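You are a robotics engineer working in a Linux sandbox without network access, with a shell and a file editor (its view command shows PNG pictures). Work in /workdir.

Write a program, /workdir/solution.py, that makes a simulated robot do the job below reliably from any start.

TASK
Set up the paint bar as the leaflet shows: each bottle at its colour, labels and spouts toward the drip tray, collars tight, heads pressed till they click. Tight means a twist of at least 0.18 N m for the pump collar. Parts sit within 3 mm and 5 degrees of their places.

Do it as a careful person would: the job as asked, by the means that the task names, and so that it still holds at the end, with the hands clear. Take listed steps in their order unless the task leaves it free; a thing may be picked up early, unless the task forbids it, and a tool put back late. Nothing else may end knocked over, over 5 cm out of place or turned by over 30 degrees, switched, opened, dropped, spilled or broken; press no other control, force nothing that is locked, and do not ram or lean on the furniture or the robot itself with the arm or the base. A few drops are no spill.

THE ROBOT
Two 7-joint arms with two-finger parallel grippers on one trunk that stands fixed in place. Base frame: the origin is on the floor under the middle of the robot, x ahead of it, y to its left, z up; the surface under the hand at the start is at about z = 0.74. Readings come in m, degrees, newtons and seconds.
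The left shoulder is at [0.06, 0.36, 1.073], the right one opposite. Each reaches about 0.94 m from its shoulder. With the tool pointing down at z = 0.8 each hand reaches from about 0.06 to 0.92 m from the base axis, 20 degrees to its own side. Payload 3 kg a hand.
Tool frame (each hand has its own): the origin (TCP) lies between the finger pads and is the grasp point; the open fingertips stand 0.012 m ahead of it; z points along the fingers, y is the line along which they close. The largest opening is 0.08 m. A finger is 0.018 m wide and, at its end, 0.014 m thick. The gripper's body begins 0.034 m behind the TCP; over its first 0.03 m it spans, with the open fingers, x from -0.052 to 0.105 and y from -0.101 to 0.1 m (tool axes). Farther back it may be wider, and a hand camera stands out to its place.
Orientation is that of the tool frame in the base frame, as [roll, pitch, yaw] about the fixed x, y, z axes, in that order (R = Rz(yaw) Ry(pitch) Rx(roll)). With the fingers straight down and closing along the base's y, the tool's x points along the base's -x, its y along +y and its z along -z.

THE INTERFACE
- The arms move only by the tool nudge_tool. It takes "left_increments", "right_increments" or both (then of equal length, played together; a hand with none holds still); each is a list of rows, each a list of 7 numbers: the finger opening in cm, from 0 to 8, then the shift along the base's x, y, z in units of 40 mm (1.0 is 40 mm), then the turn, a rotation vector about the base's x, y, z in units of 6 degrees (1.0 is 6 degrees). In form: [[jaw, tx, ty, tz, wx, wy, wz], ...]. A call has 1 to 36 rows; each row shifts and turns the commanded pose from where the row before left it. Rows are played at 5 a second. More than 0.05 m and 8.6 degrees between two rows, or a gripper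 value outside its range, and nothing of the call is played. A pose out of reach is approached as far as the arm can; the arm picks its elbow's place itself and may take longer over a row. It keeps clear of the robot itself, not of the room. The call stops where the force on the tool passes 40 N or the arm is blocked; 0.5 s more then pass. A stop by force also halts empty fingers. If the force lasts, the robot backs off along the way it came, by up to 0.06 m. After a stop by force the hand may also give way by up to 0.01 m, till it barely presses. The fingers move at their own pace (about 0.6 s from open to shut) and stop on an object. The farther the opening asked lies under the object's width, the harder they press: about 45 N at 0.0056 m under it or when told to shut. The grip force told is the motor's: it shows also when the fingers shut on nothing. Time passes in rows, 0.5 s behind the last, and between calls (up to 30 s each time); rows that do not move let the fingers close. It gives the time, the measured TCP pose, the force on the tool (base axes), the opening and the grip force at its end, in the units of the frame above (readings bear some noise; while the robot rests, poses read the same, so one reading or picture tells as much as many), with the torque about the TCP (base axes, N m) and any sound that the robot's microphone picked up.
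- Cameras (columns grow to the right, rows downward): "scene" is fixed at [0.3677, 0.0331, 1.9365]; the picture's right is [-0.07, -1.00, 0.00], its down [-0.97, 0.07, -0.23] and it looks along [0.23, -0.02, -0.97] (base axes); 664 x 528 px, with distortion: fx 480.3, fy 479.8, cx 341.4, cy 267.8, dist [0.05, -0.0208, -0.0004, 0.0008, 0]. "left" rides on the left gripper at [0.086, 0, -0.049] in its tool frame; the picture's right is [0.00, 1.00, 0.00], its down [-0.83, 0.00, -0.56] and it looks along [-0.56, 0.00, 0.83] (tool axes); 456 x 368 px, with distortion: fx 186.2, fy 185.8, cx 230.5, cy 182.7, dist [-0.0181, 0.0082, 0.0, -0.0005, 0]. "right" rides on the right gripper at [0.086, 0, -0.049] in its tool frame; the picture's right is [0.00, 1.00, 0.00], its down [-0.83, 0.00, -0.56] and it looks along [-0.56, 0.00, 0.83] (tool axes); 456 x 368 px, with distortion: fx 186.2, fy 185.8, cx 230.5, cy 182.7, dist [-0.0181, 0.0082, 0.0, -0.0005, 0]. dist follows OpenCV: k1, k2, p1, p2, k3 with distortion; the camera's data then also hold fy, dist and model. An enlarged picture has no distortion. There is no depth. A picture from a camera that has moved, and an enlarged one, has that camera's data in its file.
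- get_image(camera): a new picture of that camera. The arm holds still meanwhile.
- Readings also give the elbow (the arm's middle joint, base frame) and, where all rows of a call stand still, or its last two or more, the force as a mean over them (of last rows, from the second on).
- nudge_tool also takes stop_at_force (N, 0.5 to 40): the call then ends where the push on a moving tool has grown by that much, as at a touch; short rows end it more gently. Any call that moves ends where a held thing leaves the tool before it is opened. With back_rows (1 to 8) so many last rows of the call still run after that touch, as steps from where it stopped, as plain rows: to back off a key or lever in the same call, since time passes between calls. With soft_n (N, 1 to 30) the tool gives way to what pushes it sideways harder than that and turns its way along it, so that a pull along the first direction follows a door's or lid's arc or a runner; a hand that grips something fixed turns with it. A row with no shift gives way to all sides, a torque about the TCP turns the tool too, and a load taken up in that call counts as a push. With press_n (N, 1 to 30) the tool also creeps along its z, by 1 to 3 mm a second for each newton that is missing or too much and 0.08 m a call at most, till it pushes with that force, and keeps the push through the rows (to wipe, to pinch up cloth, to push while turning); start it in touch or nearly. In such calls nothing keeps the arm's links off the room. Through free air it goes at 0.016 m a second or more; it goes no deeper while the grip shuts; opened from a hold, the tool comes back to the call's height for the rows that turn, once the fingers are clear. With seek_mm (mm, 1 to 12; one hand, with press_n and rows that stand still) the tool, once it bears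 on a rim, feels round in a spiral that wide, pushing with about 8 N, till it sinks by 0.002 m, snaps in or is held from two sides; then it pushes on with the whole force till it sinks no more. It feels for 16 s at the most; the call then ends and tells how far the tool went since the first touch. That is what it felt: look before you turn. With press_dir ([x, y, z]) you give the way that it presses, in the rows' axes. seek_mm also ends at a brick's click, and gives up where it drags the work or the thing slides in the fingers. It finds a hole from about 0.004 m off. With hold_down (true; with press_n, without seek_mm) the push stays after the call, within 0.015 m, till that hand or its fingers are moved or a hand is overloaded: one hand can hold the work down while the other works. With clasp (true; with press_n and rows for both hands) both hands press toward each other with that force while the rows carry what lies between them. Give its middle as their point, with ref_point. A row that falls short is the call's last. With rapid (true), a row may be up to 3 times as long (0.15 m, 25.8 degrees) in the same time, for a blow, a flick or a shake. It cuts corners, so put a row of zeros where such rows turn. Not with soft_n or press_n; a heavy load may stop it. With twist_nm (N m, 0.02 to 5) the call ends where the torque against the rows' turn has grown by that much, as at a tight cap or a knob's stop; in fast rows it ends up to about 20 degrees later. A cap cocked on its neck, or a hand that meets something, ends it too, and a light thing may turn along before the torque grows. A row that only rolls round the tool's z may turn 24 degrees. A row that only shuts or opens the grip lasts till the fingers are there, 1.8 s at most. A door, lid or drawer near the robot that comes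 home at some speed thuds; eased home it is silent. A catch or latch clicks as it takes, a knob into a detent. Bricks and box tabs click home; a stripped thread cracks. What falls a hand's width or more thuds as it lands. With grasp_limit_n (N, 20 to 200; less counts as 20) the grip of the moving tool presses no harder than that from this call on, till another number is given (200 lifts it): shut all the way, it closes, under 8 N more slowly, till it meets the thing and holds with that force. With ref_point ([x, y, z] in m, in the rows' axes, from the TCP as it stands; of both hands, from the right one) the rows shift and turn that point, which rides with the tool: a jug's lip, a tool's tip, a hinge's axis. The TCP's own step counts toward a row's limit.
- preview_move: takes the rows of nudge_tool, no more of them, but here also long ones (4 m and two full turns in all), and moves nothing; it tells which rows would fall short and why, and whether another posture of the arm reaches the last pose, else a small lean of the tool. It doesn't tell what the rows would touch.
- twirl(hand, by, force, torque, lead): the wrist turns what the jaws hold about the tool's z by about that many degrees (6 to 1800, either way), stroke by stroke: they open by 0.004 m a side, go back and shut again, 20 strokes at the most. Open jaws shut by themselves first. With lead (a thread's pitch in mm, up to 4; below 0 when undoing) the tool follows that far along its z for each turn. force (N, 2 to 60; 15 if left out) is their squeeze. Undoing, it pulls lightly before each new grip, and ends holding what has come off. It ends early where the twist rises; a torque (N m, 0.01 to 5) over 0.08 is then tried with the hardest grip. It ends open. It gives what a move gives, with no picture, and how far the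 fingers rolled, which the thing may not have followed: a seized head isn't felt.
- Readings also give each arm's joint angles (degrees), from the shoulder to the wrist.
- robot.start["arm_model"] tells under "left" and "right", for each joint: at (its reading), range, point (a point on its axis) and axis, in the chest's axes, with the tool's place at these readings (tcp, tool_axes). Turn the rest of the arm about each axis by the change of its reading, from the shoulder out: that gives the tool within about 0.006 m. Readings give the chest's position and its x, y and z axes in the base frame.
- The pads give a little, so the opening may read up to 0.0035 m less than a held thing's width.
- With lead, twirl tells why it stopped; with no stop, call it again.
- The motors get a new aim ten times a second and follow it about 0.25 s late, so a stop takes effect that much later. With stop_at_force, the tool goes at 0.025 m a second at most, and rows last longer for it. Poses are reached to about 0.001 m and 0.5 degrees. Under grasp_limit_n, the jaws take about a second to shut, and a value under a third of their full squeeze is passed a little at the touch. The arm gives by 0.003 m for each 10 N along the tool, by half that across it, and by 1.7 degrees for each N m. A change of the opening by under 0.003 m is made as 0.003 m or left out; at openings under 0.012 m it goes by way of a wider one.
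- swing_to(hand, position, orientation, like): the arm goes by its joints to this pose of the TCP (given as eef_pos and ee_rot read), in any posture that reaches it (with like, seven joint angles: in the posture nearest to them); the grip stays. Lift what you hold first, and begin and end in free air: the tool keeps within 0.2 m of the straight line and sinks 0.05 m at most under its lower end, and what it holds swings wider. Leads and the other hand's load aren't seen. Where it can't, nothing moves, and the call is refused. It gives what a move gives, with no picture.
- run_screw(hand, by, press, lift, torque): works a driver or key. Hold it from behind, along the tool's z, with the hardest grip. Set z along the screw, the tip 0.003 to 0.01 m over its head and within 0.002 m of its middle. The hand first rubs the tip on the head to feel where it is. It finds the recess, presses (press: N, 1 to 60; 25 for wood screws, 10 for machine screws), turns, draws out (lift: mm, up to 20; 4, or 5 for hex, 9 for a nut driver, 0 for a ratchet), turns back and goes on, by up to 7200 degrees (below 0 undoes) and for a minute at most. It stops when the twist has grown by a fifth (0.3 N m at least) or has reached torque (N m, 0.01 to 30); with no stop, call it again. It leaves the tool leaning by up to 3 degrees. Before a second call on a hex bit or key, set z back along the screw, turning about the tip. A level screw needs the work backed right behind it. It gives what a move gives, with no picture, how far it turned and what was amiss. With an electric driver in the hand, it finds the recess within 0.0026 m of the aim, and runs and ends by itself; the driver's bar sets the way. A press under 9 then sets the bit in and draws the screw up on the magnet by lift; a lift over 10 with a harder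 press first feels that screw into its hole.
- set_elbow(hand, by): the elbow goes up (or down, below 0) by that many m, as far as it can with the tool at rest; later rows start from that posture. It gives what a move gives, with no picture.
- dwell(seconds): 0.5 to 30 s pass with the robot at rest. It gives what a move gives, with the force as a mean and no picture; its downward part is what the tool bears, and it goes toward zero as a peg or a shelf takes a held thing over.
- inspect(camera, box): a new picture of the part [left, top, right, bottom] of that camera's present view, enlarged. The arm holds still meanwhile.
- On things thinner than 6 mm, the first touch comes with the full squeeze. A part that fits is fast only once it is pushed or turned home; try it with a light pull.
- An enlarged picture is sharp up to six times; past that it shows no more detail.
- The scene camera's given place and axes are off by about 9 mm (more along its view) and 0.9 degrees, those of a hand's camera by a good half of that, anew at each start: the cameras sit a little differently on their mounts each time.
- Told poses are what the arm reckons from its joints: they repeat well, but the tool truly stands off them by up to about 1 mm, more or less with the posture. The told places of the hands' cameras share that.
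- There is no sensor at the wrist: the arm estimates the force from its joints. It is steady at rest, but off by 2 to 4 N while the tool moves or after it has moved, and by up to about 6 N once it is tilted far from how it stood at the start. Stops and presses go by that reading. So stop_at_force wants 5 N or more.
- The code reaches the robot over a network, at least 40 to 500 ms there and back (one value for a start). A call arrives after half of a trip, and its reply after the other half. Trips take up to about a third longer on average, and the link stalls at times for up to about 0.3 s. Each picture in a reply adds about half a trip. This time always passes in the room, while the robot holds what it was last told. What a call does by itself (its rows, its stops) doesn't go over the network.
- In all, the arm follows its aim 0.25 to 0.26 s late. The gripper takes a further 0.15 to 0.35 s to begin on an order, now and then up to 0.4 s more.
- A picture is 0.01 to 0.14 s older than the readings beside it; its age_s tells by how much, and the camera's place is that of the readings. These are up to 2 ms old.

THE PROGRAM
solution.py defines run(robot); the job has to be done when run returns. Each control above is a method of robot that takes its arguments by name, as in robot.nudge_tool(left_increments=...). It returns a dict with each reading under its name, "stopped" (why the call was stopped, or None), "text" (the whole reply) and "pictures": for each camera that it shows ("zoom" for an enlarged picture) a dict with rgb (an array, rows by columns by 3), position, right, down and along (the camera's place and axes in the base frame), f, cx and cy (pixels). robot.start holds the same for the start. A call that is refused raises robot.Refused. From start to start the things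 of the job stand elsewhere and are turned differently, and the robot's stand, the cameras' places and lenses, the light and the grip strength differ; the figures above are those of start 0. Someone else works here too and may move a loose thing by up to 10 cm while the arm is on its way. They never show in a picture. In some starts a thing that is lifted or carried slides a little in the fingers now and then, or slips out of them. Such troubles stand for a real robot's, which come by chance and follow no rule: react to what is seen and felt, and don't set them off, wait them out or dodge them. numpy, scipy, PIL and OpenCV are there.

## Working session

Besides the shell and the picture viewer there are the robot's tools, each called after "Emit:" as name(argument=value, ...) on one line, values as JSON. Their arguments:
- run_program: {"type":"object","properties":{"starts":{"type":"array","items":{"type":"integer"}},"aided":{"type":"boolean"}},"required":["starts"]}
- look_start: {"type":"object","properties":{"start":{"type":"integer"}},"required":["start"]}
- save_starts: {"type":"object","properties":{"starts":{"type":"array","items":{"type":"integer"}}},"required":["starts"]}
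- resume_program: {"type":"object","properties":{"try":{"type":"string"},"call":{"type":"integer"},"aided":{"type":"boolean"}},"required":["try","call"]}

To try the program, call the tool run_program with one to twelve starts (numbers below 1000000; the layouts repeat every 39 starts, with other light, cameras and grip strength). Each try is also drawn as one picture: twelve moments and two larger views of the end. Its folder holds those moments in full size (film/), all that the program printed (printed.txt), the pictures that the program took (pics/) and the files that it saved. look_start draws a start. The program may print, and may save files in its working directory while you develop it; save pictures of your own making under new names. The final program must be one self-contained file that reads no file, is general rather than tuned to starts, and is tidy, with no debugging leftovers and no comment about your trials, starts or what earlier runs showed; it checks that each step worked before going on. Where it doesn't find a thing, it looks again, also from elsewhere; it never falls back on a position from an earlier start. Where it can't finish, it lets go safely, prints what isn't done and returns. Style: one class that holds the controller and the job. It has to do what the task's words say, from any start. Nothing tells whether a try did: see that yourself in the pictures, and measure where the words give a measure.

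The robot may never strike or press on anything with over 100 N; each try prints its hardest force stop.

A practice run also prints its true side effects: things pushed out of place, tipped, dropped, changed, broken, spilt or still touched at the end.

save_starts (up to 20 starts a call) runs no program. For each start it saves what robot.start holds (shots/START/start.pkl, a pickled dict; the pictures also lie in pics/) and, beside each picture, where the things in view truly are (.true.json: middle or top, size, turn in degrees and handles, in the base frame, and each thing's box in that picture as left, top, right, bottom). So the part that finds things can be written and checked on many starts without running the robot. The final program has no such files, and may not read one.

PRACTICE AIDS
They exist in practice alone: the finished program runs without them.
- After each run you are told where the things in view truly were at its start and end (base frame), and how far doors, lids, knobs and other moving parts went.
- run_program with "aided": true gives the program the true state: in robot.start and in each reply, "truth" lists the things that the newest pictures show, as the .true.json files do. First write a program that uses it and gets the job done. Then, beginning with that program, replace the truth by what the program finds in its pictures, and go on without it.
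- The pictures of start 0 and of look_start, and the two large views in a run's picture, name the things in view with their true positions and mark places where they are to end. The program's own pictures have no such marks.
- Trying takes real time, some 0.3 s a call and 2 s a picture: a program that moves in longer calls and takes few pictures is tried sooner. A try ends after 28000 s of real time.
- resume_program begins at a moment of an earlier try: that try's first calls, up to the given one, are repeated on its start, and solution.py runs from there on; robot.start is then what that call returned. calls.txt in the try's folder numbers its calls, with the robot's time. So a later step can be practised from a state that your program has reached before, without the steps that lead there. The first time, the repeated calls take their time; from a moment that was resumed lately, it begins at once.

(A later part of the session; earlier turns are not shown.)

```bash
cd /workdir; ls dev | head -80; wc -l dev/p1_vision.py dev/p2_job.py dev/p3_dev.py solution.py; cat dev/build.sh; cat dev/e5.py; cat dev/tight.py
```

```text
al.py
at.py
base.py
build.sh
cases.py
draw.py
drops.py
e1.py
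e2.py
e3.py
e4.py
e5.py
e6.py
ed.py
exp_survey.py
fallen.py
fallentest.py
headyaw.py
holds.py
holdtest.py
lean.py
lg.sh
lq.sh
m1.png
m2.png
m_bottle.py
m_parts.py
m_stand.py
m_stand2.py
mc.py
meas.py
mont.py
moves.py
neck.py
offplan.py
old_p1.py
old_p2.py
p1_vision.py
p2_job.py
p3_dev.py
paint.py
press.py
qs.py
rank.py
rl.py
s.png
shape.py
sheet.py
st.py
stand.pkl
stats.py
sum.py
t_find.py
t_fit.py
tight.py
truth.py
v1_p1.py
v1_p2.py
v2_p1.py
v2_p2.py
v3_p1.py
v3_p2.py
v3_p3.py
v4_p1.py
v4_p2.py
v5_p1_vision.py
v5_p2_job.py
v6_p1_vision.py
v6_p2_job.py
   509 dev/p1_vision.py
  1319 dev/p2_job.py
   116 dev/p3_dev.py
  1944 solution.py
  3888 total
#!/bin/bash
cd /workdir; if [ "$1" = final ]; then cat dev/p1_vision.py dev/p2_job.py > solution.py; else cat dev/p1_vision.py dev/p2_job.py dev/p3_dev.py > solution.py; fi; python3 -m py_compile solution.py && wc -l solution.py


# experiment: parts are dropped once, at a natural moment of their first carry
_drive = PaintBar.drive; _left = {}; _take5 = PaintBar.take
def _take6(self, thing, plan):
    _take5(self, thing, plan)
    if thing.number in _S.victims:
        _S.victims.remove(thing.number)
        _left[thing.number] = int(_S.rng.integers(*((14, 42) if thing.kind == 'barrel' else (7, 26))))
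PaintBar.take = _take6
def _drive2(self, hand, poses, opening=None, rest=1, **guard):
    load = self.held(hand)
    if load is None or load.number not in _left or guard or opening is not None: return _drive(self, hand, poses, opening, rest, **guard)
    n = _left[load.number]
    if n >= len(poses) and len(poses) > 20 or n >= len(poses) and len(poses) in range(10, 17): n = len(poses) - 4
    if n >= len(poses): _left[load.number] = n - len(poses); return _drive(self, hand, poses, opening, rest, **guard)
    del _left[load.number]
    poses = (poses + [poses[-1]] * 4)[:n + 4]; poses = poses[-34:] if False else poses
    steps = [difference(p, b) for b, p in zip([self.tool(hand)] + poses, poses)]
    wide = min(8, self.width(hand) / 10 + 1.4)
    rows = [[0 if i < n - 1 else wide] + (s / (40, 40, 40, 6, 6, 6)).tolist() for i, s in enumerate(steps)] + [[wide] + [0] * 6] * 3
    _log('DROP', load.name, 'row', n)
    for first in range(0, len(rows), 36): self.reading = self.robot.nudge_tool(**{hand + '_increments': rows[first:first + 36]})
    return _drive(self, hand, [], 0, 5)
PaintBar.drive = _drive2
def _main(job):
    rng = _S.rng = np.random.default_rng(int(1e4 * abs(job.reading['left_eef_pos'][0])) + SEED)
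    pick = lambda ts, k: [ts[i].number for i in rng.permutation(len(ts))[:k]]
    _S.victims = pick(job.bottles, 1) + pick(job.barrels, 2) + pick(job.collars, 1) + pick(job.heads, 2) + pick([job.tray, job.grate], int(rng.random() < .5))
    if job.persist(job.look_round):
        for parts in job.steps:
            for thing in parts * 2:
                base = thing.seat.base
                ready = (base is job.stand or base.done) and (thing.kind != 'head' or job.collars[thing.number - job.heads[0].number].done)
                if ready and not thing.done:
                    thing.done = job.persist(job.install, thing)
    job.persist(job.withdraw)
    _log('!! undone', [t.name + str(t.number) for t in job.parts if not t.done])
SEED = 1
import pickle,sys,glob,re,numpy as np
for d in sorted(glob.glob(f'/workdir/runs/{sys.argv[1]}_start*'), key=lambda d:int(d.split('start')[1])):
    A,_=pickle.load(open(d+'/all.pkl','rb')); L=open(d+'/out.txt').read().split('\n'); out=[]
    def seen(c0,c1,at,name,z=None):
        return [t for a in A if c0<=a['call']<=c1 and a['truth'] for t in a['truth'] if name in t['name'] and np.hypot(*(np.array(t['centre'][:2])*1000-at))<12 and (z is None or abs(t['centre'][2]*1000-z)<3)]
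    for i,l in enumerate(L):
        if ' tighten ' not in l: continue
        c=int(l.split()[0]); a=A[c+4]; h='left' if 'left' in l else 'right'; at=np.array(a[h+'_eef_pos'][:2])*1000
        b=seen(c-25,c+8,at,'collar',868); e=seen(c+40,9999,at,'collar',860); bb=seen(0,c,at,'bottle',808); be=seen(c+40,9999,at,'bottle',808)
        if not b: b=seen(c-25,c,at,'collar')
        if not(b and e): out.append('?'); continue
        out.append(f"{(b[-1]['yaw']-900-e[-1]['yaw']+be[-1]['yaw']-bb[-1]['yaw']+180)%360-180:.0f}@{b[-1]['centre'][2]*1000:.0f}")
    print(d.split('/')[-1],out)
```

```bash
cd /workdir; cat dev/p1_vision.py dev/p2_job.py dev/p3_dev.py dev/e5.py > solution.py; python3 -m py_compile solution.py; cat dev/p2_job.py | sed -n 1,460p
```

```text
# ---------------------------------------------------------------------------- grips and room

HANDS = {"left": 1, "right": -1}
ALL_ROUND = range(0, 360, 30)

# Where on a part the TCP goes, the headings and leans of the tool, the opening before, the width held
# and how much less the grip is liked.
GRIPS = {
    "stand": [((0, 3.8, 34), (0, 180), (0, 15, 30, -15), 30, 10.7, 0)]
             + [((x, 30, 34), (90, 270), (0, 12), 44, 24, 0.5) for x in (-37, 37)],
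    "tray": [((0, y, 20), (0, 180), (0, 15, 30), 18, 3, 0) for y in (-24.4, 24.4)]
            + [((x, 0, 20), (90, 270), (0, 15), 18, 3, 4) for x in (-106.4, 106.4)],
    "grate": [((x, 0, 23), (90, 270), (0, 15, 30), 36, 3.6, 0) for x in (-37, 37)]
             + [((x, 0, 28), (0, 180), (0, 15), 38, 24, 5) for x in (-37, 37)],
    "bottle": [((0, 0, 104), ALL_ROUND, (0, 15, 30), 50, 26.5, 0)],
    "barrel": [((0, 0, 17), ALL_ROUND, (0, 12, 24, 36), 36, 14, 0)],
    "collar": [((0, 0, 19), range(0, 360, 15), (0,), 52, 35, 0), ((0, 0, 17), range(0, 360, 15), (15, 30), 48, 35, 6)],
    "head": [((0, 0, 22), (90, 270), (0, 12, 24), 46, 27, 0),
             ((0, 0, 22), (65, 115, 245, 295), (0, 12, 24), 46, 27, 1)],
}
DRAG_GRIPS = ([((x, 34, 34), (90, 270), (0, 12), 40, 19, 0) for x in (-108.5, 108.5)]
              + [((x, y, 34), (0, 180), (0, 15, 30), 30, 10.7, 1) for x in POCKETS for y in (3.8, 64.6)])

# Where a fallen part is pinched, the lines along which the fingers may close, and the width held.
RADIAL = [turn(z=angle)[:3, 0] for angle in range(0, 180, 15)]
PINCHES = {
    "tray": [((x, 0, 8), [Y], 52) for x in (-75, 75)] + [((x, y, 8), [UP], 16) for x in (-75, 75) for y in (-18, 18)],
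    "grate": [((x, 0, 4.5), [Y], 42) for x in (-75, 75)]
             + [((x, y, 4.5), [UP], 9) for x in (-75, 75) for y in (-16, 16)],
    "bottle": [((0, 0, z), [X, Y], 48) for z in (44, 20, 68)]
              + [((0, 0, 44), [unit(X + Y), unit(X - Y)], 63), ((0, 0, 103), RADIAL, 26.5)],
    "barrel": [((0, 0, z), RADIAL, width) for z, width in ((-16, 17), (-52, 6), (-72, 6), (31, 8))],
    "collar": [((0, 0, 8), RADIAL, 35), ((0, 0, 8.5), [UP], 17)],
    "head": [((0, 0, 6), RADIAL, 15), ((0, 0, 2), [Y], 15), ((0, 0, 13.8), [UP], 27.6), ((0, -42, 20), [X, UP], 8),
             ((0, -58, 16), [X], 8)],
}
APPROACH = [shift(0, -30, -70), shift(0, 30, -70), shift(z=-30), np.eye(4)]
PECKS = [(0, 0, 0)] * 2 + [*ring(1.7, 0, 6)[0][0]] + [*ring(3.2, 0, 12)[0][0]]

# Shifts along a part's x and y, and turns, that work it off the rim of its recess.
RUBS = {"tray": [(3, 0, 0), (-3, 0, 0), (0, 0, 0), (0, 2, 0), (0, -2, 0)],
        "bottle": [(x, y, yaw) for yaw in (3, -3, 0) for x, y in ((1.5, 0), (0, 1.5), (-1.5, 0), (0, -1.5))]}


def make_seat(base, pose, turns=(0,), entry=8.0, rest=0.0, leeway=5.0):
    """On what and where a part sits and how it may be turned; how far above that it enters and first
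    rests, and how much higher a touch may come before it means that the part is caught."""
    return SimpleNamespace(base=base, pose=pose, turns=turns, entry=entry, rest=rest, leeway=leeway)


def aimed(point, heading, lean=0.0):
    """A tool pose with the fingers down, the camera looking along the heading and leaning that way."""
    return shift(*point) @ turn(z=heading) @ turn(y=-lean) @ np.diag([-1.0, 1.0, -1.0, 1.0])


def heading_of(tool):
    return np.degrees(np.arctan2(-tool[..., 1, 0] - tool[..., 0, 1], tool[..., 1, 1] - tool[..., 0, 0]))


def sampled(solids):
    """Points on the solids' edges, round sides and flat ends."""
    points = []
    for is_round, low, high in solids:
        if is_round:
            points += [ring(high[0], z, 12)[0][0] for z in np.linspace(low[2], high[2], int((high - low)[2] / 9) + 2)]
            points += [ring(high[0] / 2, z, 12)[0][0] for z in (low[2], high[2])]
            continue
        for gaps in ((6, 999, 999), (999, 6, 999), (999, 999, 12), (18, 18, 999)):
            ticks = [np.linspace(a, b, int((b - a) / gap) + 2) for a, b, gap in zip(low, high, gaps)]
            points.append(np.array(list(itertools.product(*ticks))))
    return np.vstack(points)


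@functools.lru_cache
def surface(kind):
    return sampled(SOLIDS[kind])


def middle_of(kind):
    return np.average([(low + high) / 2 for _, low, high in SOLIDS[kind]], 0,
                      [np.prod(high - low) for _, low, high in SOLIDS[kind]])


def extent_of(kind):
    return np.linalg.norm(surface(kind) - middle_of(kind), axis=1).max()


def resting(kind, attitude, place):
    """The pose of a part that rests in that attitude with its middle above the place."""
    foot = np.r_[carry(attitude, middle_of(kind))[:2], carry(attitude, surface(kind))[:, 2].min()]
    return shift(*(place - foot)) @ attitude


def gap_to(points, solids):
    """The least distance from the points to the solids."""
    least = 99.0
    for is_round, low, high in solids if len(points) else []:
        outside = np.maximum(low - points, points - high)
        if is_round:
            outside[:, :2] = np.c_[np.hypot(points[:, 0], points[:, 1]) - high[0], -np.ones(len(points))]
        least = min(least, np.sqrt((np.maximum(outside, 0.0) ** 2).sum(1).min()))
    return least


def lowest(pose, solids):
    return carry(pose, np.vstack([corners(solid) for solid in solids]))[:, 2].min()


def room_for(tool, opening, obstacles):
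    """How far the gripper's body and its fingers stay from the obstacle points and the table."""
    points = carry(inverse(tool), obstacles)
    points = points[(np.abs(points[:, :2]) < 140).all(1) & (points[:, 2] < 40)]
    solids = [(is_round, np.r_[low[:2], min(low[2], -100)], high) for is_round, low, high in gripper_solids(opening)]
    return [min(gap_to(points, group), lowest(tool, group) - TABLE) for group in (solids[:6], solids[6:])]


def make_grip(pose, opening, width, cost, least=None):
    """The tool's pose on a part, the opening before, and the width and the least width that it holds."""
    return SimpleNamespace(pose=pose, opening=opening, width=width, cost=cost, least=least or max(width - 4, 0.8))


def make_grips(kind, table=None):
    grips = []
    for point, headings, leans, opening, width, cost in table or GRIPS[kind]:
        for heading, lean in itertools.product(headings, leans):
            rise = 12 * np.cos(np.radians(lean)) + 10.5 * abs(np.sin(np.radians(lean))) - 12
            grips.append(make_grip(aimed(point + rise * UP, heading, lean), opening, width, cost + abs(lean) / 12))
    return [grip for grip in grips if gap_to(carry(inverse(grip.pose), surface(kind)), gripper_solids(0)[:6]) > 2]


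def make_pinches(kind, pose):
    """Grips from above on a part that lies anyhow, as deep as the surface under it allows."""
    pinches, floor = [], max(TABLE, carry(pose, surface(kind))[:, 2].min()) + 1
    for point, axes, width in PINCHES[kind]:
        opening = width + 14
        for axis, side, lean, spare in itertools.product(axes, (-1, 1), range(-36, 37, 12), (0, 3.5, 7)):
            closing, tool = side * pose[:3, :3] @ axis, np.eye(4)
            down = unit(closing * closing[2] - UP)
            tool[:3] = np.c_[np.cross(closing, down), closing, down, carry(pose, point)]
            back = spare + max(0, floor - lowest(tool @ turn(y=lean), gripper_solids(opening)[6:])) / max(-down[2], 0.1)
            held = inverse(pose) @ tool @ shift(z=-back) @ turn(y=lean)
            if (abs(closing[2]) < 0.55 and back < 11
                    and gap_to(carry(inverse(held), surface(kind)), gripper_solids(width + 4)) > 1):
                cost = abs(lean) / 18 + 6 * abs(closing[2]) + back / 6 + spare / 4
                pinches.append(make_grip(held, opening, width, cost + np.linalg.norm(point - middle_of(kind)) / 40))
    return pinches


def make_grabs(kind, pose):
    """Grips from any side, for a part that can't be pinched squarely: it turns as the fingers shut."""
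    grabs, points = [], carry(pose, surface(kind))
    floor = max(TABLE, points[:, 2].min()) + 1
    for (point, _, width), heading, lean, spare in itertools.product(PINCHES[kind], range(0, 360, 10),
                                                                     range(-48, 37, 12), (0, 5)):
        tool = aimed(carry(pose, point), heading, lean)
        tool = shift(z=spare + max(0, floor - lowest(tool, gripper_solids(0)[6:]))) @ tool
        x, y, z = carry(inverse(tool), points).T
        between = y[(np.abs(x) < 14) & (z < 14)]
        if np.any((np.abs(x) < 8) & (z < 7)) and np.ptp(between) < 68:
            span, held = np.ptp(between), inverse(pose) @ tool @ shift(y=(between.min() + between.max()) / 2)
            if gap_to(carry(inverse(held), surface(kind)), gripper_solids(span + 10)) > 1:
                cost = 5 + abs(lean) / 18 + spare / 3 + abs(span - width) / 6
                grabs.append(make_grip(held, span + 10, span, cost, least=3))
    return grabs


def grips_beside(pinch, grips):
    """The grips that one hand can reach while the other holds the pinch; less liked where room is tight."""
    points = carry(pinch.pose, sampled(gripper_solids(pinch.width) + gripper_solids(pinch.opening)[6:]))
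    gaps = [min(gap_to(carry(inverse(grip.pose @ stage), points), gripper_solids(grip.opening)) for stage in APPROACH)
            for grip in grips]
    return [SimpleNamespace(**{**vars(grip), "cost": grip.cost + (max(0, 20 - gap) / 6) ** 2})
            for grip, gap in zip(grips, gaps) if gap > 4]


# ---------------------------------------------------------------------------- the controller and the job

FLAT = (5, 5, 2, 0.05, 0.05, 5)
FREE = (5, 5, 4, 8, 8, 8)
SEEN, RECOGNISED, BEYOND_DOUBT = 0.5, 0.62, 1.45
NEARBY_YAWS = np.arange(-6, 7, 1.5)
PITCH, THREAD, TIGHT = 3.0, 900.0, 0.2
NATURAL_JOINTS = [-22, -20, 0, 135, 0, 65, -22]
PARKING = {hand: aimed((470, 530 * side, TABLE + 380), 0) for hand, side in HANDS.items()}


class PaintBar:
    """Finds the parts with the hand cameras and puts them together in the leaflet's order."""

    def __init__(self, robot):
        self.robot, self.reading = robot, robot.start
        self.openings = dict.fromkeys(HANDS, 80.0)
        self.lenses = {hand: robot.start["pictures"][hand] for hand in HANDS}
        self.mounts = {hand: inverse(self.tool(hand)) @ self.told_camera(self.lenses[hand]) for hand in HANDS}
        self.slack = dict.fromkeys(HANDS, 6.0)
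        chest = np.array(robot.start["chest position"])
        self.shoulders = {hand: 1000 * (chest + robot.start["arm_model"][hand]["point"][0]) for hand in HANDS}
        self.things = []
        self.stand, self.board, self.leaflet, self.tray, self.grate = (
            self.add(kind) for kind in ("stand", "board", "leaflet", "tray", "grate"))
        self.bottles = [self.add("bottle", paint) for paint in PAINTS]
        self.collars = [self.add("collar") for _ in PAINTS]
        self.barrels = [self.add("barrel", base=self.board, pose=shift(x, 92.5, 96)) for x in RACK_PLACES]
        self.heads = [self.add("head", base=self.board, pose=shift(x, 12.5, 20)) for x in RACK_PLACES]
        self.steps = [[self.tray], [self.grate], self.bottles, self.barrels, self.collars, self.heads]
        self.parts = sum(self.steps, [])
        self.stand_place = np.eye(4)
        self.clicked = False

    # ------------------------------------------------------------------------ what is where

    def add(self, kind, paint=None, base=None, pose=None):
        """A thing's pose is counted from its base: another thing, a hand or, with none, the robot."""
        thing = SimpleNamespace(number=len(self.things), kind=kind, paint=paint, base=base, pose=pose,
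                                name=f"{paint} {kind}" if paint else kind, seat=None, origin=None, shots=[], twists=[],
                                misses=[], lost=False, fell=False, fast=False, done=False)
        self.things.append(thing)
        return thing

    def frame(self, base):
        if base is None:
            return np.eye(4)
        return self.tool(base) if isinstance(base, str) else self.where(base)

    def where(self, thing):
        return self.frame(thing.base) @ thing.pose

    def set_where(self, thing, pose):
        thing.pose = inverse(self.frame(thing.base)) @ pose

    def rebase(self, thing, base):
        pose = self.where(thing)
        thing.base = base
        self.set_where(thing, pose)

    def root(self, thing):
        return self.root(thing.base) if isinstance(thing.base, SimpleNamespace) else thing

    def held(self, hand):
        return next((thing for thing in self.things if thing.base == hand), None)

    def others(self, *left_out):
        """The things that have been found and are in no hand."""
        return [thing for thing in self.things if self.root(thing).pose is not None
                and self.root(thing).base is None and not any(thing is other for other in left_out)]

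    def obstacles(self, *left_out):
        return np.vstack([carry(self.where(thing), surface(thing.kind)) for thing in self.others(*left_out)]
                         + [np.zeros((1, 3))])

    def safe_height(self):
        return 18 + max([TABLE + 136] + [carry(self.where(thing), surface(thing.kind))[:, 2].max()
                                         for thing in self.others(self.leaflet)])

    # ------------------------------------------------------------------------ moving the arms

    def tool(self, hand):
        pose = shift(*(1000 * np.array(self.reading[hand + "_eef_pos"])))
        pose[:3, :3] = Rotation.from_euler("xyz", self.reading[hand + "_ee_rot"], degrees=True).as_matrix()
        return pose

    def width(self, hand):
        return 1000 * self.reading[hand + "_width"]

    def winding(self, hand):
        """How far the arm is twisted from its natural posture."""
        joints = self.reading[hand + "_joint angles"]
        return max(abs(joints[2]), abs(joints[4]) / 2)

    def posture(self, hand, tool):
        """The wrist's distance from the shoulder, the heading at the middle of its roll, and the roll."""
        arm, fingers = tool[..., :3, 3] - self.shoulders[hand], tool[..., :3, 2]
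        flange = arm - 207 * fingers
        along = (flange * fingers).sum(-1)
        reach = np.hypot(along, np.linalg.norm(np.cross(flange, fingers), axis=-1) - 88)
        middle = np.degrees(np.arctan2(arm[..., 1], arm[..., 0])) - 45 * HANDS[hand]
        return reach, middle, wrap(heading_of(tool) - middle)

    def strain(self, hand, tool):
        """How awkward a tool pose is for the arm; infinite where it is out of reach."""
        reach, _, roll = self.posture(hand, tool)
        cost = (np.maximum(reach - 660, 0) / 22) ** 2 + (np.maximum(np.abs(roll) - 110, 0) / 25) ** 2
        return np.where((reach < 710) & (reach > 240) & (np.abs(roll) < 148) & (tool[..., 2, 2] < -0.6), cost, np.inf)

    def route(self, hand, start, goal, pace, spin=8.0):
        """Poses from start to goal, turning the way that keeps the wrist within its range."""
        ends = []
        for pose in (start, goal):
            heading = sum(self.posture(hand, pose)[1:])
            ends.append(np.r_[pose[:3, 3], heading, rotvec(pose @ inverse(aimed((0, 0, 0), heading)))])
        if abs(ends[1][3] - ends[0][3]) > 330:
            ends[1][3] = ends[0][3] + wrap(ends[1][3] - ends[0][3])
        span = ends[1] - ends[0]
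        count = np.ceil(max(np.linalg.norm(span[:3]) / pace, (abs(span[3]) + np.linalg.norm(span[4:])) / spin))
        return [shift(*value[:3]) @ turn(*value[4:]) @ aimed((0, 0, 0), value[3])
                for value in np.linspace(*ends, int(count) + 1)[1:]]

    def heed(self, hand, reply):
        """Takes in the reply to a move.  False if something stopped the hand."""
        self.reading, load = reply, self.held(hand)
        self.clicked |= "snap" in reply["text"] or "click" in reply["text"]
        if load and (self.width(hand) < 0.4 * load.width or "left the tool" in (reply["stopped"] or "")):
            self.rebase(load, None)
            load.lost = load.fell = load is not self.stand
            raise RuntimeError(f"the {load.name} has slipped out of the fingers")
        return not reply["stopped"]

    def drive(self, hand, poses, opening=None, rest=1, **guard):
        """Leads the tool through the poses.  False if something stopped it."""
        if opening is not None:
            self.openings[hand] = opening
        steps = [difference(pose, before) for before, pose in zip([self.tool(hand)] + poses, poses)]
        rows = [[self.openings[hand] / 10] + (step / (40, 40, 40, 6, 6, 6)).tolist()
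                for step in steps + [np.zeros(6)] * rest]
        return all(self.heed(hand, self.robot.nudge_tool(**{hand + "_increments": rows[first:first + 36]}, **guard))
                   for first in range(0, len(rows), 36))

    def swing(self, hand, goal):
        """Goes to the goal by the joints, in the most natural posture.  False if the arm finds no way."""
        angles = Rotation.from_matrix(goal[:3, :3]).as_euler("xyz", degrees=True)
        try:
            reply = self.robot.swing_to(hand=hand, position=(goal[:3, 3] / 1000).tolist(), orientation=angles.tolist(),
                                        like=NATURAL_JOINTS)
        except self.robot.Refused:
            return False
        if not self.heed(hand, reply):
            raise RuntimeError("the arm was stopped in its swing")
        return True

    def move(self, hand, goal, pace, **options):
        return self.drive(hand, self.route(hand, self.tool(hand), goal, pace), **options)

    def rise(self, hand, height, pace=10):
        if not self.move(hand, self.within_reach(hand, shift(z=height) @ self.tool(hand)), pace):
            raise RuntimeError("the hand was stopped on its way up")

    def settle(self, hand, goal):
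        """A short move in free air, corrected until the readings agree with the goal."""
        for gain in (1.0, 0.6, 0.6):
            miss = difference(goal, self.tool(hand))
            if np.linalg.norm(miss[:3]) < 0.5 and np.linalg.norm(miss[3:]) < 0.25:
                return
            if np.linalg.norm(miss[:3]) > 70 or np.linalg.norm(miss[3:]) > 25:
                break
            if not self.move(hand, nudged(self.tool(hand), gain * miss), 8, stop_at_force=15):
                raise RuntimeError("the hand was stopped above its goal")
        if np.linalg.norm(difference(goal, self.tool(hand))[:3]) > 2:
            raise RuntimeError("the arm falls short of its goal")

    def lower(self, hand, goal, pace=3.0, force=7):
        """Goes to the goal gently.  True if it ended at a touch."""
        return not self.move(hand, goal, pace, stop_at_force=force)

    def set_jaws(self, hand, opening, squeeze=200):
        self.drive(hand, [], opening=opening, rest=3, grasp_limit_n=squeeze)

    def within_reach(self, hand, tool):
        inward = unit((self.shoulders[hand] - tool[:3, 3]) * (1, 1, 0))
        while self.posture(hand, tool)[0] > 712:
            tool = shift(*(2 * inward)) @ tool
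        return tool

    def underside(self, hand, tool):
        """The height of the lowest point of the gripper and what it holds."""
        load = self.held(hand)
        heights = [lowest(tool, gripper_solids(self.openings[hand]))]
        return min(heights + ([lowest(tool @ load.pose, SOLIDS[load.kind])] if load else []))

    def room_along(self, hand, poses):
        """How far the gripper and what it holds stay from all other things in each of the poses."""
        obstacles, load = self.obstacles(), self.held(hand)
        gaps = [min(room_for(pose, self.width(hand) if load else self.openings[hand], obstacles)) for pose in poses]
        if load:
            return np.minimum(gaps, [gap_to(carry(inverse(pose @ load.pose), obstacles), SOLIDS[load.kind])
                                     for pose in poses])
        return np.array(gaps)

    def travel(self, hand, goal, opening=None, height=None):
        """Goes up, across above all things, and down to the goal."""
        if opening is not None:
            self.openings[hand] = opening
        start, pace = self.tool(hand), 25 if self.held(hand) else 40
        for extra in range(0, 181, 20):
            floor = (height or self.safe_height()) + extra
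            up, over = (self.within_reach(hand, shift(z=max(0, floor - self.underside(hand, pose))) @ pose)
                        for pose in (start, goal))
            across = self.route(hand, up, over, pace)
            if np.all(self.room_along(hand, across[::2]) > 9):
                break
        if not self.drive(hand, self.route(hand, start, up, pace) + across + self.route(hand, over, goal, 15)):
            raise RuntimeError("the hand was stopped on its way")
        if self.winding(hand) > 25:
            self.heed(hand, self.robot.set_elbow(hand=hand, by=0.3))

    def park(self, hand):
        if np.linalg.norm(self.tool(hand)[:3, 3] - PARKING[hand][:3, 3]) > 20:
            self.travel(hand, PARKING[hand])
        if self.winding(hand) > 25:
            self.swing(hand, PARKING[hand])

    def nearest_hand(self, thing):
        return min(HANDS, key=lambda hand: np.linalg.norm(self.where(thing)[:3, 3] - self.shoulders[hand]))

    def use(self, hand):
        """Gets the other hand out of the way, and unwinds this arm if it needs it."""
        for other in HANDS:
            if other != hand or self.winding(hand) > 75:
                self.park(other)

    # ------------------------------------------------------------------------ looking

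    @staticmethod
    def told_camera(picture):
        pose = shift(*(1000 * np.array(picture["position"])))
        pose[:3, :3] = Rotation.from_matrix(np.c_[picture["right"], picture["down"], picture["along"]]).as_matrix()
        return pose

    def camera(self, shot):
        return shot.tool @ self.mounts[shot.hand]

    def shoot(self, hand, things=(), margin=14.0):
        """A picture from where the hand is: enlarged round the things, or whole."""
        if things:
            lens = self.lenses[hand]
            size = np.array(lens["rgb"].shape[1::-1])
            points = carry(inverse(self.tool(hand) @ self.mounts[hand]),
                           np.vstack([carry(self.where(thing), surface(thing.kind)) for thing in things]))
            depth = np.maximum(points[:, 2:], 40.0)
            low, high = (np.clip((lens["cx"], lens["cy"]) + lens["f"] * bound((points[:, :2] + pad) / depth, axis=0),
                                 0, size) for bound, pad in ((np.min, -margin), (np.max, margin)))
            half = max(((high - low) / size).max(), 1 / 6) * size / 2
            middle = np.clip((low + high) / 2, half, size - half)
            window = np.rint(np.r_[middle - half, middle + half]).astype(int)
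            reply = self.robot.inspect(camera=hand, box=window.tolist())
        else:
            reply = self.robot.get_image(camera=hand)
        self.reading = {**self.reading, **reply}
        shot = make_shot(reply["pictures"]["zoom" if things else hand], hand, self.tool(hand), self.width(hand),
                         self.mounts[hand], self.slack[hand])
        shot.loads = [(load, self.where(load)) for load in map(self.held, HANDS) if load]
        shot.grippers = [(self.tool(other), gripper_solids(self.width(other))) for other in HANDS
                         if other != hand and self.held(other)]
        return shot

    def views(self, thing, shots):
        """Each shot with its camera and the solids that may hide the thing in it."""
        near = [(other, self.where(other)) for other in self.others(thing, self.leaflet)
                if np.linalg.norm(self.where(other)[:2, 3] - self.where(thing)[:2, 3]) < 280]
        return [(shot, self.camera(shot), shot.grippers
                 + [(pose, SOLIDS[other.kind]) for other, pose in near + shot.loads if other is not thing])
                for shot in shots]

    def vantages(self, hand, thing, count, slant=22, sideways=(0,), liked=None):
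        """Tool poses from which the camera sees the thing well, from differing sides."""
        points = carry(self.where(thing), surface(thing.kind))
        points = points[points[:, 2] > points[:, 2].max() - 60]
        middle = (points.min(0) + points.max(0)) / 2
        radius = np.linalg.norm(points - middle, axis=1).max()
```

Emit:
run_program(starts=[2,11,17,7,12], aided=true)

```text
start 2: the program ran to its end; ended at 2841 s after 1464 calls; force stops 0; side effects: none; picture: runs/035_start2/film.png
truly, at the start (base frame, m): paint bar stand middle [0.696, 0.085, 0.761], turned 100.0 degrees; square yellow paint bottle middle [0.597, 0.335, 0.796], turned 11.0 degrees; pump barrel middle [0.853, -0.114, 0.813], turned -65.0 degrees; square blue paint bottle middle [0.553, 0.432, 0.796], turned -168.0 degrees; pump barrel middle [0.883, -0.177, 0.813], turned -65.0 degrees; square green paint bottle middle [0.468, 0.329, 0.796], turned 4.0 degrees; pump barrel middle [0.913, -0.24, 0.813], turned -65.0 degrees; drip tray middle [0.792, 0.422, 0.748], turned -92.0 degrees; steel grate middle [0.695, 0.424, 0.752], turned -79.0 degrees; pump collar middle [0.504, 0.081, 0.748], turned -31.0 degrees; pump head middle [0.758, -0.159, 0.774], turned -65.0 degrees; pump collar middle [0.585, -0.147, 0.748], turned -76.0 degrees; pump head middle [0.788, -0.222, 0.774], turned -65.0 degrees; pump collar middle [0.718, -0.355, 0.752], turned -32.0 degrees; pump head middle [0.818, -0.285, 0.774], turned -65.0 degrees; drying board middle [0.799, -0.217, 0.788], turned -65.0 degrees
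truly, at the end (base frame, m): paint bar stand middle [0.66, 0.06, 0.761], turned 100.0 degrees; square yellow paint bottle middle [0.64, -0.018, 0.808], turned 100.0 degrees; square blue paint bottle middle [0.627, 0.055, 0.808], turned 100.0 degrees; pump barrel middle [0.628, 0.056, 0.841], turned -80.0 degrees; square green paint bottle middle [0.614, 0.128, 0.808], turned 100.0 degrees; pump barrel middle [0.614, 0.128, 0.841], turned -80.0 degrees; drip tray middle [0.696, 0.066, 0.758], turned 100.0 degrees; steel grate middle [0.696, 0.067, 0.766], turned -80.0 degrees; pump collar middle [0.627, 0.055, 0.86], turned 148.0 degrees; pump head middle [0.665, -0.013, 0.906], turned 100.0 degrees; pump collar middle [0.64, -0.018, 0.86], turned 107.0 degrees; pump head middle [0.652, 0.06, 0.905], turned 100.0 degrees; pump collar middle [0.614, 0.128, 0.86], turned 37.0 degrees; pump head middle [0.639, 0.132, 0.905], turned 100.0 degrees
the yellow bottle has slipped out of the fingers
the barrel has slipped out of the fingers
the barrel has slipped out of the fingers
the collar has slipped out of the fingers
the collar has moved
the head has slipped out of the fingers
the head has slipped out of the fingers

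start 11: the program ran to its end; ended at 3298 s after 1581 calls; force stops 0; side effects: none; picture: runs/035_start11/film.png
truly, at the start (base frame, m): paint bar stand middle [0.706, 0.054, 0.761], turned -3.0 degrees; square yellow paint bottle middle [0.546, 0.364, 0.796], turned 160.0 degrees; pump barrel middle [0.856, -0.103, 0.813], turned -77.0 degrees; square blue paint bottle middle [0.705, 0.372, 0.796], turned 66.0 degrees; pump barrel middle [0.871, -0.171, 0.813], turned -77.0 degrees; square green paint bottle middle [0.497, 0.187, 0.796], turned -164.0 degrees; pump barrel middle [0.886, -0.239, 0.813], turned -77.0 degrees; drip tray middle [0.797, 0.302, 0.748], turned -87.0 degrees; steel grate middle [0.629, 0.31, 0.752], turned -89.0 degrees; pump collar middle [0.464, -0.128, 0.748], turned 136.0 degrees; pump head middle [0.753, -0.126, 0.774], turned -77.0 degrees; pump collar middle [0.692, -0.211, 0.754], turned -77.0 degrees; pump head middle [0.768, -0.194, 0.774], turned -77.0 degrees; pump collar middle [0.574, -0.252, 0.748], turned 79.0 degrees; pump head middle [0.784, -0.262, 0.774], turned -77.0 degrees; drying board middle [0.781, -0.191, 0.788], turned -77.0 degrees
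truly, at the end (base frame, m): paint bar stand middle [0.581, 0.041, 0.761], turned 11.0 degrees; square yellow paint bottle middle [0.502, 0.06, 0.808], turned 11.0 degrees; square blue paint bottle middle [0.575, 0.074, 0.808], turned 12.0 degrees; pump barrel middle [0.576, 0.074, 0.841], turned -153.0 degrees; square green paint bottle middle [0.648, 0.089, 0.808], turned 11.0 degrees; pump barrel middle [0.648, 0.09, 0.841], turned -49.0 degrees; drip tray middle [0.589, 0.005, 0.758], turned -169.0 degrees; steel grate middle [0.588, 0.005, 0.766], turned -168.0 degrees; pump collar middle [0.575, 0.074, 0.86], turned -36.0 degrees; pump head middle [0.508, 0.035, 0.905], turned 11.0 degrees; pump collar middle [0.648, 0.089, 0.86], turned 134.0 degrees; pump head middle [0.581, 0.05, 0.906], turned 12.0 degrees; pump collar middle [0.502, 0.06, 0.86], turned -75.0 degrees; pump head middle [0.653, 0.065, 0.905], turned 12.0 degrees
the tray has slipped out of the fingers
the hand was stopped above its goal
the yellow bottle has slipped out of the fingers
the barrel has slipped out of the fingers
the barrel has slipped out of the fingers
the collar has slipped out of the fingers
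the head has slipped out of the fingers
the head has slipped out of the fingers

start 17: the program ran to its end; ended at 4308 s after 1786 calls; force stops 0; side effects: none; picture: runs/035_start17/film.png
truly, at the start (base frame, m): paint bar stand middle [0.641, 0.106, 0.761], turned 62.0 degrees; square yellow paint bottle middle [0.466, 0.346, 0.796], turned 10.0 degrees; pump barrel middle [0.792, -0.137, 0.813], turned -86.0 degrees; square blue paint bottle middle [0.611, 0.455, 0.796], turned -3.0 degrees; pump barrel middle [0.797, -0.207, 0.813], turned -86.0 degrees; square green paint bottle middle [0.712, 0.292, 0.796], turned 6.0 degrees; pump barrel middle [0.803, -0.276, 0.813], turned -86.0 degrees; drip tray middle [0.804, 0.383, 0.748], turned -84.0 degrees; steel grate middle [0.696, 0.473, 0.752], turned -80.0 degrees; pump collar middle [0.511, -0.079, 0.748], turned 90.0 degrees; pump head middle [0.687, -0.145, 0.774], turned -86.0 degrees; pump collar middle [0.615, -0.221, 0.754], turned -86.0 degrees; pump head middle [0.692, -0.215, 0.774], turned -86.0 degrees; pump collar middle [0.498, -0.226, 0.748], turned -54.0 degrees; pump head middle [0.698, -0.285, 0.774], turned -86.0 degrees; drying board middle [0.705, -0.214, 0.788], turned -86.0 degrees
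truly, at the end (base frame, m): paint bar stand middle [0.5, 0.12, 0.761], turned 47.0 degrees; square yellow paint bottle middle [0.424, 0.09, 0.808], turned 47.0 degrees; pump barrel middle [0.424, 0.09, 0.841], turned -39.0 degrees; square blue paint bottle middle [0.475, 0.145, 0.808], turned 47.0 degrees; pump barrel middle [0.475, 0.145, 0.841], turned -73.0 degrees; square green paint bottle middle [0.526, 0.198, 0.808], turned 47.0 degrees; pump barrel middle [0.526, 0.198, 0.841], turned -166.0 degrees; drip tray middle [0.527, 0.096, 0.758], turned 47.0 degrees; steel grate middle [0.527, 0.095, 0.766], turned 47.0 degrees; pump collar middle [0.475, 0.145, 0.86], turned -96.0 degrees; pump head middle [0.442, 0.073, 0.905], turned 46.0 degrees; pump collar middle [0.526, 0.198, 0.86], turned 127.0 degrees; pump head middle [0.493, 0.128, 0.905], turned 47.0 degrees; pump collar middle [0.424, 0.09, 0.86], turned 127.0 degrees; pump head middle [0.543, 0.18, 0.906], turned 45.0 degrees
the tray has slipped out of the fingers
the blue bottle has slipped out of the fingers
the barrel has slipped out of the fingers
the barrel has slipped out of the fingers
the collar has slipped out of the fingers
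the head has slipped out of the fingers
the head has slipped out of the fingers
the head has slipped out of the fingers
the head doesn't sit right
the head has slipped out of the fingers
the head has slipped out of the fingers
the head must first be laid down where there is more room

start 7: the program ran to its end; ended at 4518 s after 1953 calls; force stops 0; side effects: none; picture: runs/035_start7/film.png
truly, at the start (base frame, m): paint bar stand middle [0.525, 0.03, 0.761], turned 14.0 degrees; square yellow paint bottle middle [0.483, 0.329, 0.796], turned -167.0 degrees; pump barrel middle [0.889, -0.161, 0.813], turned -99.0 degrees; square blue paint bottle middle [0.582, 0.331, 0.796], turned -143.0 degrees; pump barrel middle [0.878, -0.23, 0.813], turned -99.0 degrees; square green paint bottle middle [0.604, 0.238, 0.796], turned -84.0 degrees; pump barrel middle [0.867, -0.299, 0.813], turned -99.0 degrees; drip tray middle [0.789, 0.258, 0.748], turned -93.0 degrees; steel grate middle [0.688, 0.389, 0.752], turned 107.0 degrees; pump collar middle [0.544, -0.168, 0.748], turned -148.0 degrees; pump head middle [0.786, -0.144, 0.774], turned -99.0 degrees; pump collar middle [0.475, -0.245, 0.748], turned 22.0 degrees; pump head middle [0.774, -0.213, 0.774], turned -99.0 degrees; pump collar middle [0.484, -0.325, 0.748], turned 102.0 degrees; pump head middle [0.763, -0.282, 0.774], turned -99.0 degrees; drying board middle [0.787, -0.215, 0.788], turned -99.0 degrees
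truly, at the end (base frame, m): paint bar stand middle [0.526, 0.03, 0.761], turned 13.0 degrees; square yellow paint bottle middle [0.446, 0.047, 0.808], turned 13.0 degrees; pump barrel middle [0.447, 0.047, 0.841], turned -86.0 degrees; square blue paint bottle middle [0.517, 0.064, 0.808], turned 14.0 degrees; square green paint bottle middle [0.59, 0.08, 0.808], turned 13.0 degrees; pump barrel middle [0.591, 0.08, 0.841], turned 123.0 degrees; drip tray middle [0.534, -0.005, 0.758], turned 14.0 degrees; steel grate middle [0.535, -0.005, 0.766], turned -167.0 degrees; pump collar middle [0.517, 0.064, 0.86], turned 33.0 degrees; pump head middle [0.453, 0.023, 0.905], turned 14.0 degrees; pump collar middle [0.446, 0.047, 0.86], turned -155.0 degrees; pump head middle [0.523, 0.039, 0.905], turned 14.0 degrees; pump collar middle [0.59, 0.08, 0.86], turned -50.0 degrees; pump head middle [0.597, 0.056, 0.905], turned 13.0 degrees
the tray has slipped out of the fingers
the hand was stopped above its goal
the grate has slipped out of the fingers
the grate has slipped out of the fingers
the yellow bottle has slipped out of the fingers
the green bottle has slipped out of the fingers
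the barrel has slipped out of the fingers
the barrel has slipped out of the fingers
the barrel has slipped out of the fingers
the barrel has slipped out of the fingers
the collar has slipped out of the fingers
the head has slipped out of the fingers
the head has slipped out of the fingers
the head has slipped out of the fingers
the head must first be laid down where there is more room

start 12: the program ran to its end; ended at 11003 s after 2822 calls; force stops 0; side effects: none; picture: runs/035_start12/film.png
truly, at the start (base frame, m): paint bar stand middle [0.591, 0.068, 0.761], turned -177.0 degrees; square yellow paint bottle middle [0.617, 0.351, 0.796], turned -178.0 degrees; pump barrel middle [0.855, -0.168, 0.813], turned -107.0 degrees; square blue paint bottle middle [0.554, 0.592, 0.796], turned 56.0 degrees; pump barrel middle [0.834, -0.235, 0.813], turned -107.0 degrees; square green paint bottle middle [0.603, 0.21, 0.796], turned 22.0 degrees; pump barrel middle [0.814, -0.302, 0.813], turned -107.0 degrees; drip tray middle [0.775, 0.386, 0.748], turned 97.0 degrees; steel grate middle [0.69, 0.325, 0.752], turned -93.0 degrees; pump collar middle [0.53, -0.135, 0.748], turned 58.0 degrees; pump head middle [0.754, -0.137, 0.774], turned -107.0 degrees; pump collar middle [0.648, -0.195, 0.754], turned 26.0 degrees; pump head middle [0.734, -0.204, 0.774], turned -107.0 degrees; pump collar middle [0.446, -0.263, 0.748], turned -145.0 degrees; pump head middle [0.714, -0.272, 0.774], turned -107.0 degrees; drying board middle [0.746, -0.208, 0.788], turned -107.0 degrees
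truly, at the end (base frame, m): paint bar stand middle [0.591, 0.068, 0.761], turned -177.0 degrees; square yellow paint bottle middle [0.666, 0.038, 0.808], turned -177.0 degrees; pump barrel middle [0.666, 0.038, 0.841], turned -84.0 degrees; square blue paint bottle middle [0.592, 0.034, 0.808], turned -177.0 degrees; pump barrel middle [0.592, 0.034, 0.841], turned -98.0 degrees; square green paint bottle middle [0.519, 0.03, 0.808], turned -177.0 degrees; drip tray middle [0.589, 0.103, 0.758], turned 3.0 degrees; steel grate middle [0.588, 0.101, 0.766], turned -178.0 degrees; pump collar middle [0.519, 0.03, 0.86], turned -116.0 degrees; pump head middle [0.665, 0.063, 0.906], turned -177.0 degrees; pump collar middle [0.592, 0.034, 0.86], turned -153.0 degrees; pump head middle [0.687, -0.072, 0.755], turned -139.0 degrees; pump collar middle [0.666, 0.038, 0.86], turned 39.0 degrees; pump head middle [0.518, 0.055, 0.905], turned -178.0 degrees
the grate has slipped out of the fingers
the green bottle has slipped out of the fingers
the barrel has slipped out of the fingers
the barrel has slipped out of the fingers
the collar has slipped out of the fingers
the head has slipped out of the fingers
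the head can't be found
the head can't be found
the head can't be found
the head can't be found
the head can't be found
the head can't be found
the head has slipped out of the fingers
the head can't be found
the head can't be found
the head can't be found
the head can't be found
the head can't be found
the head can't be found
the head has moved
```

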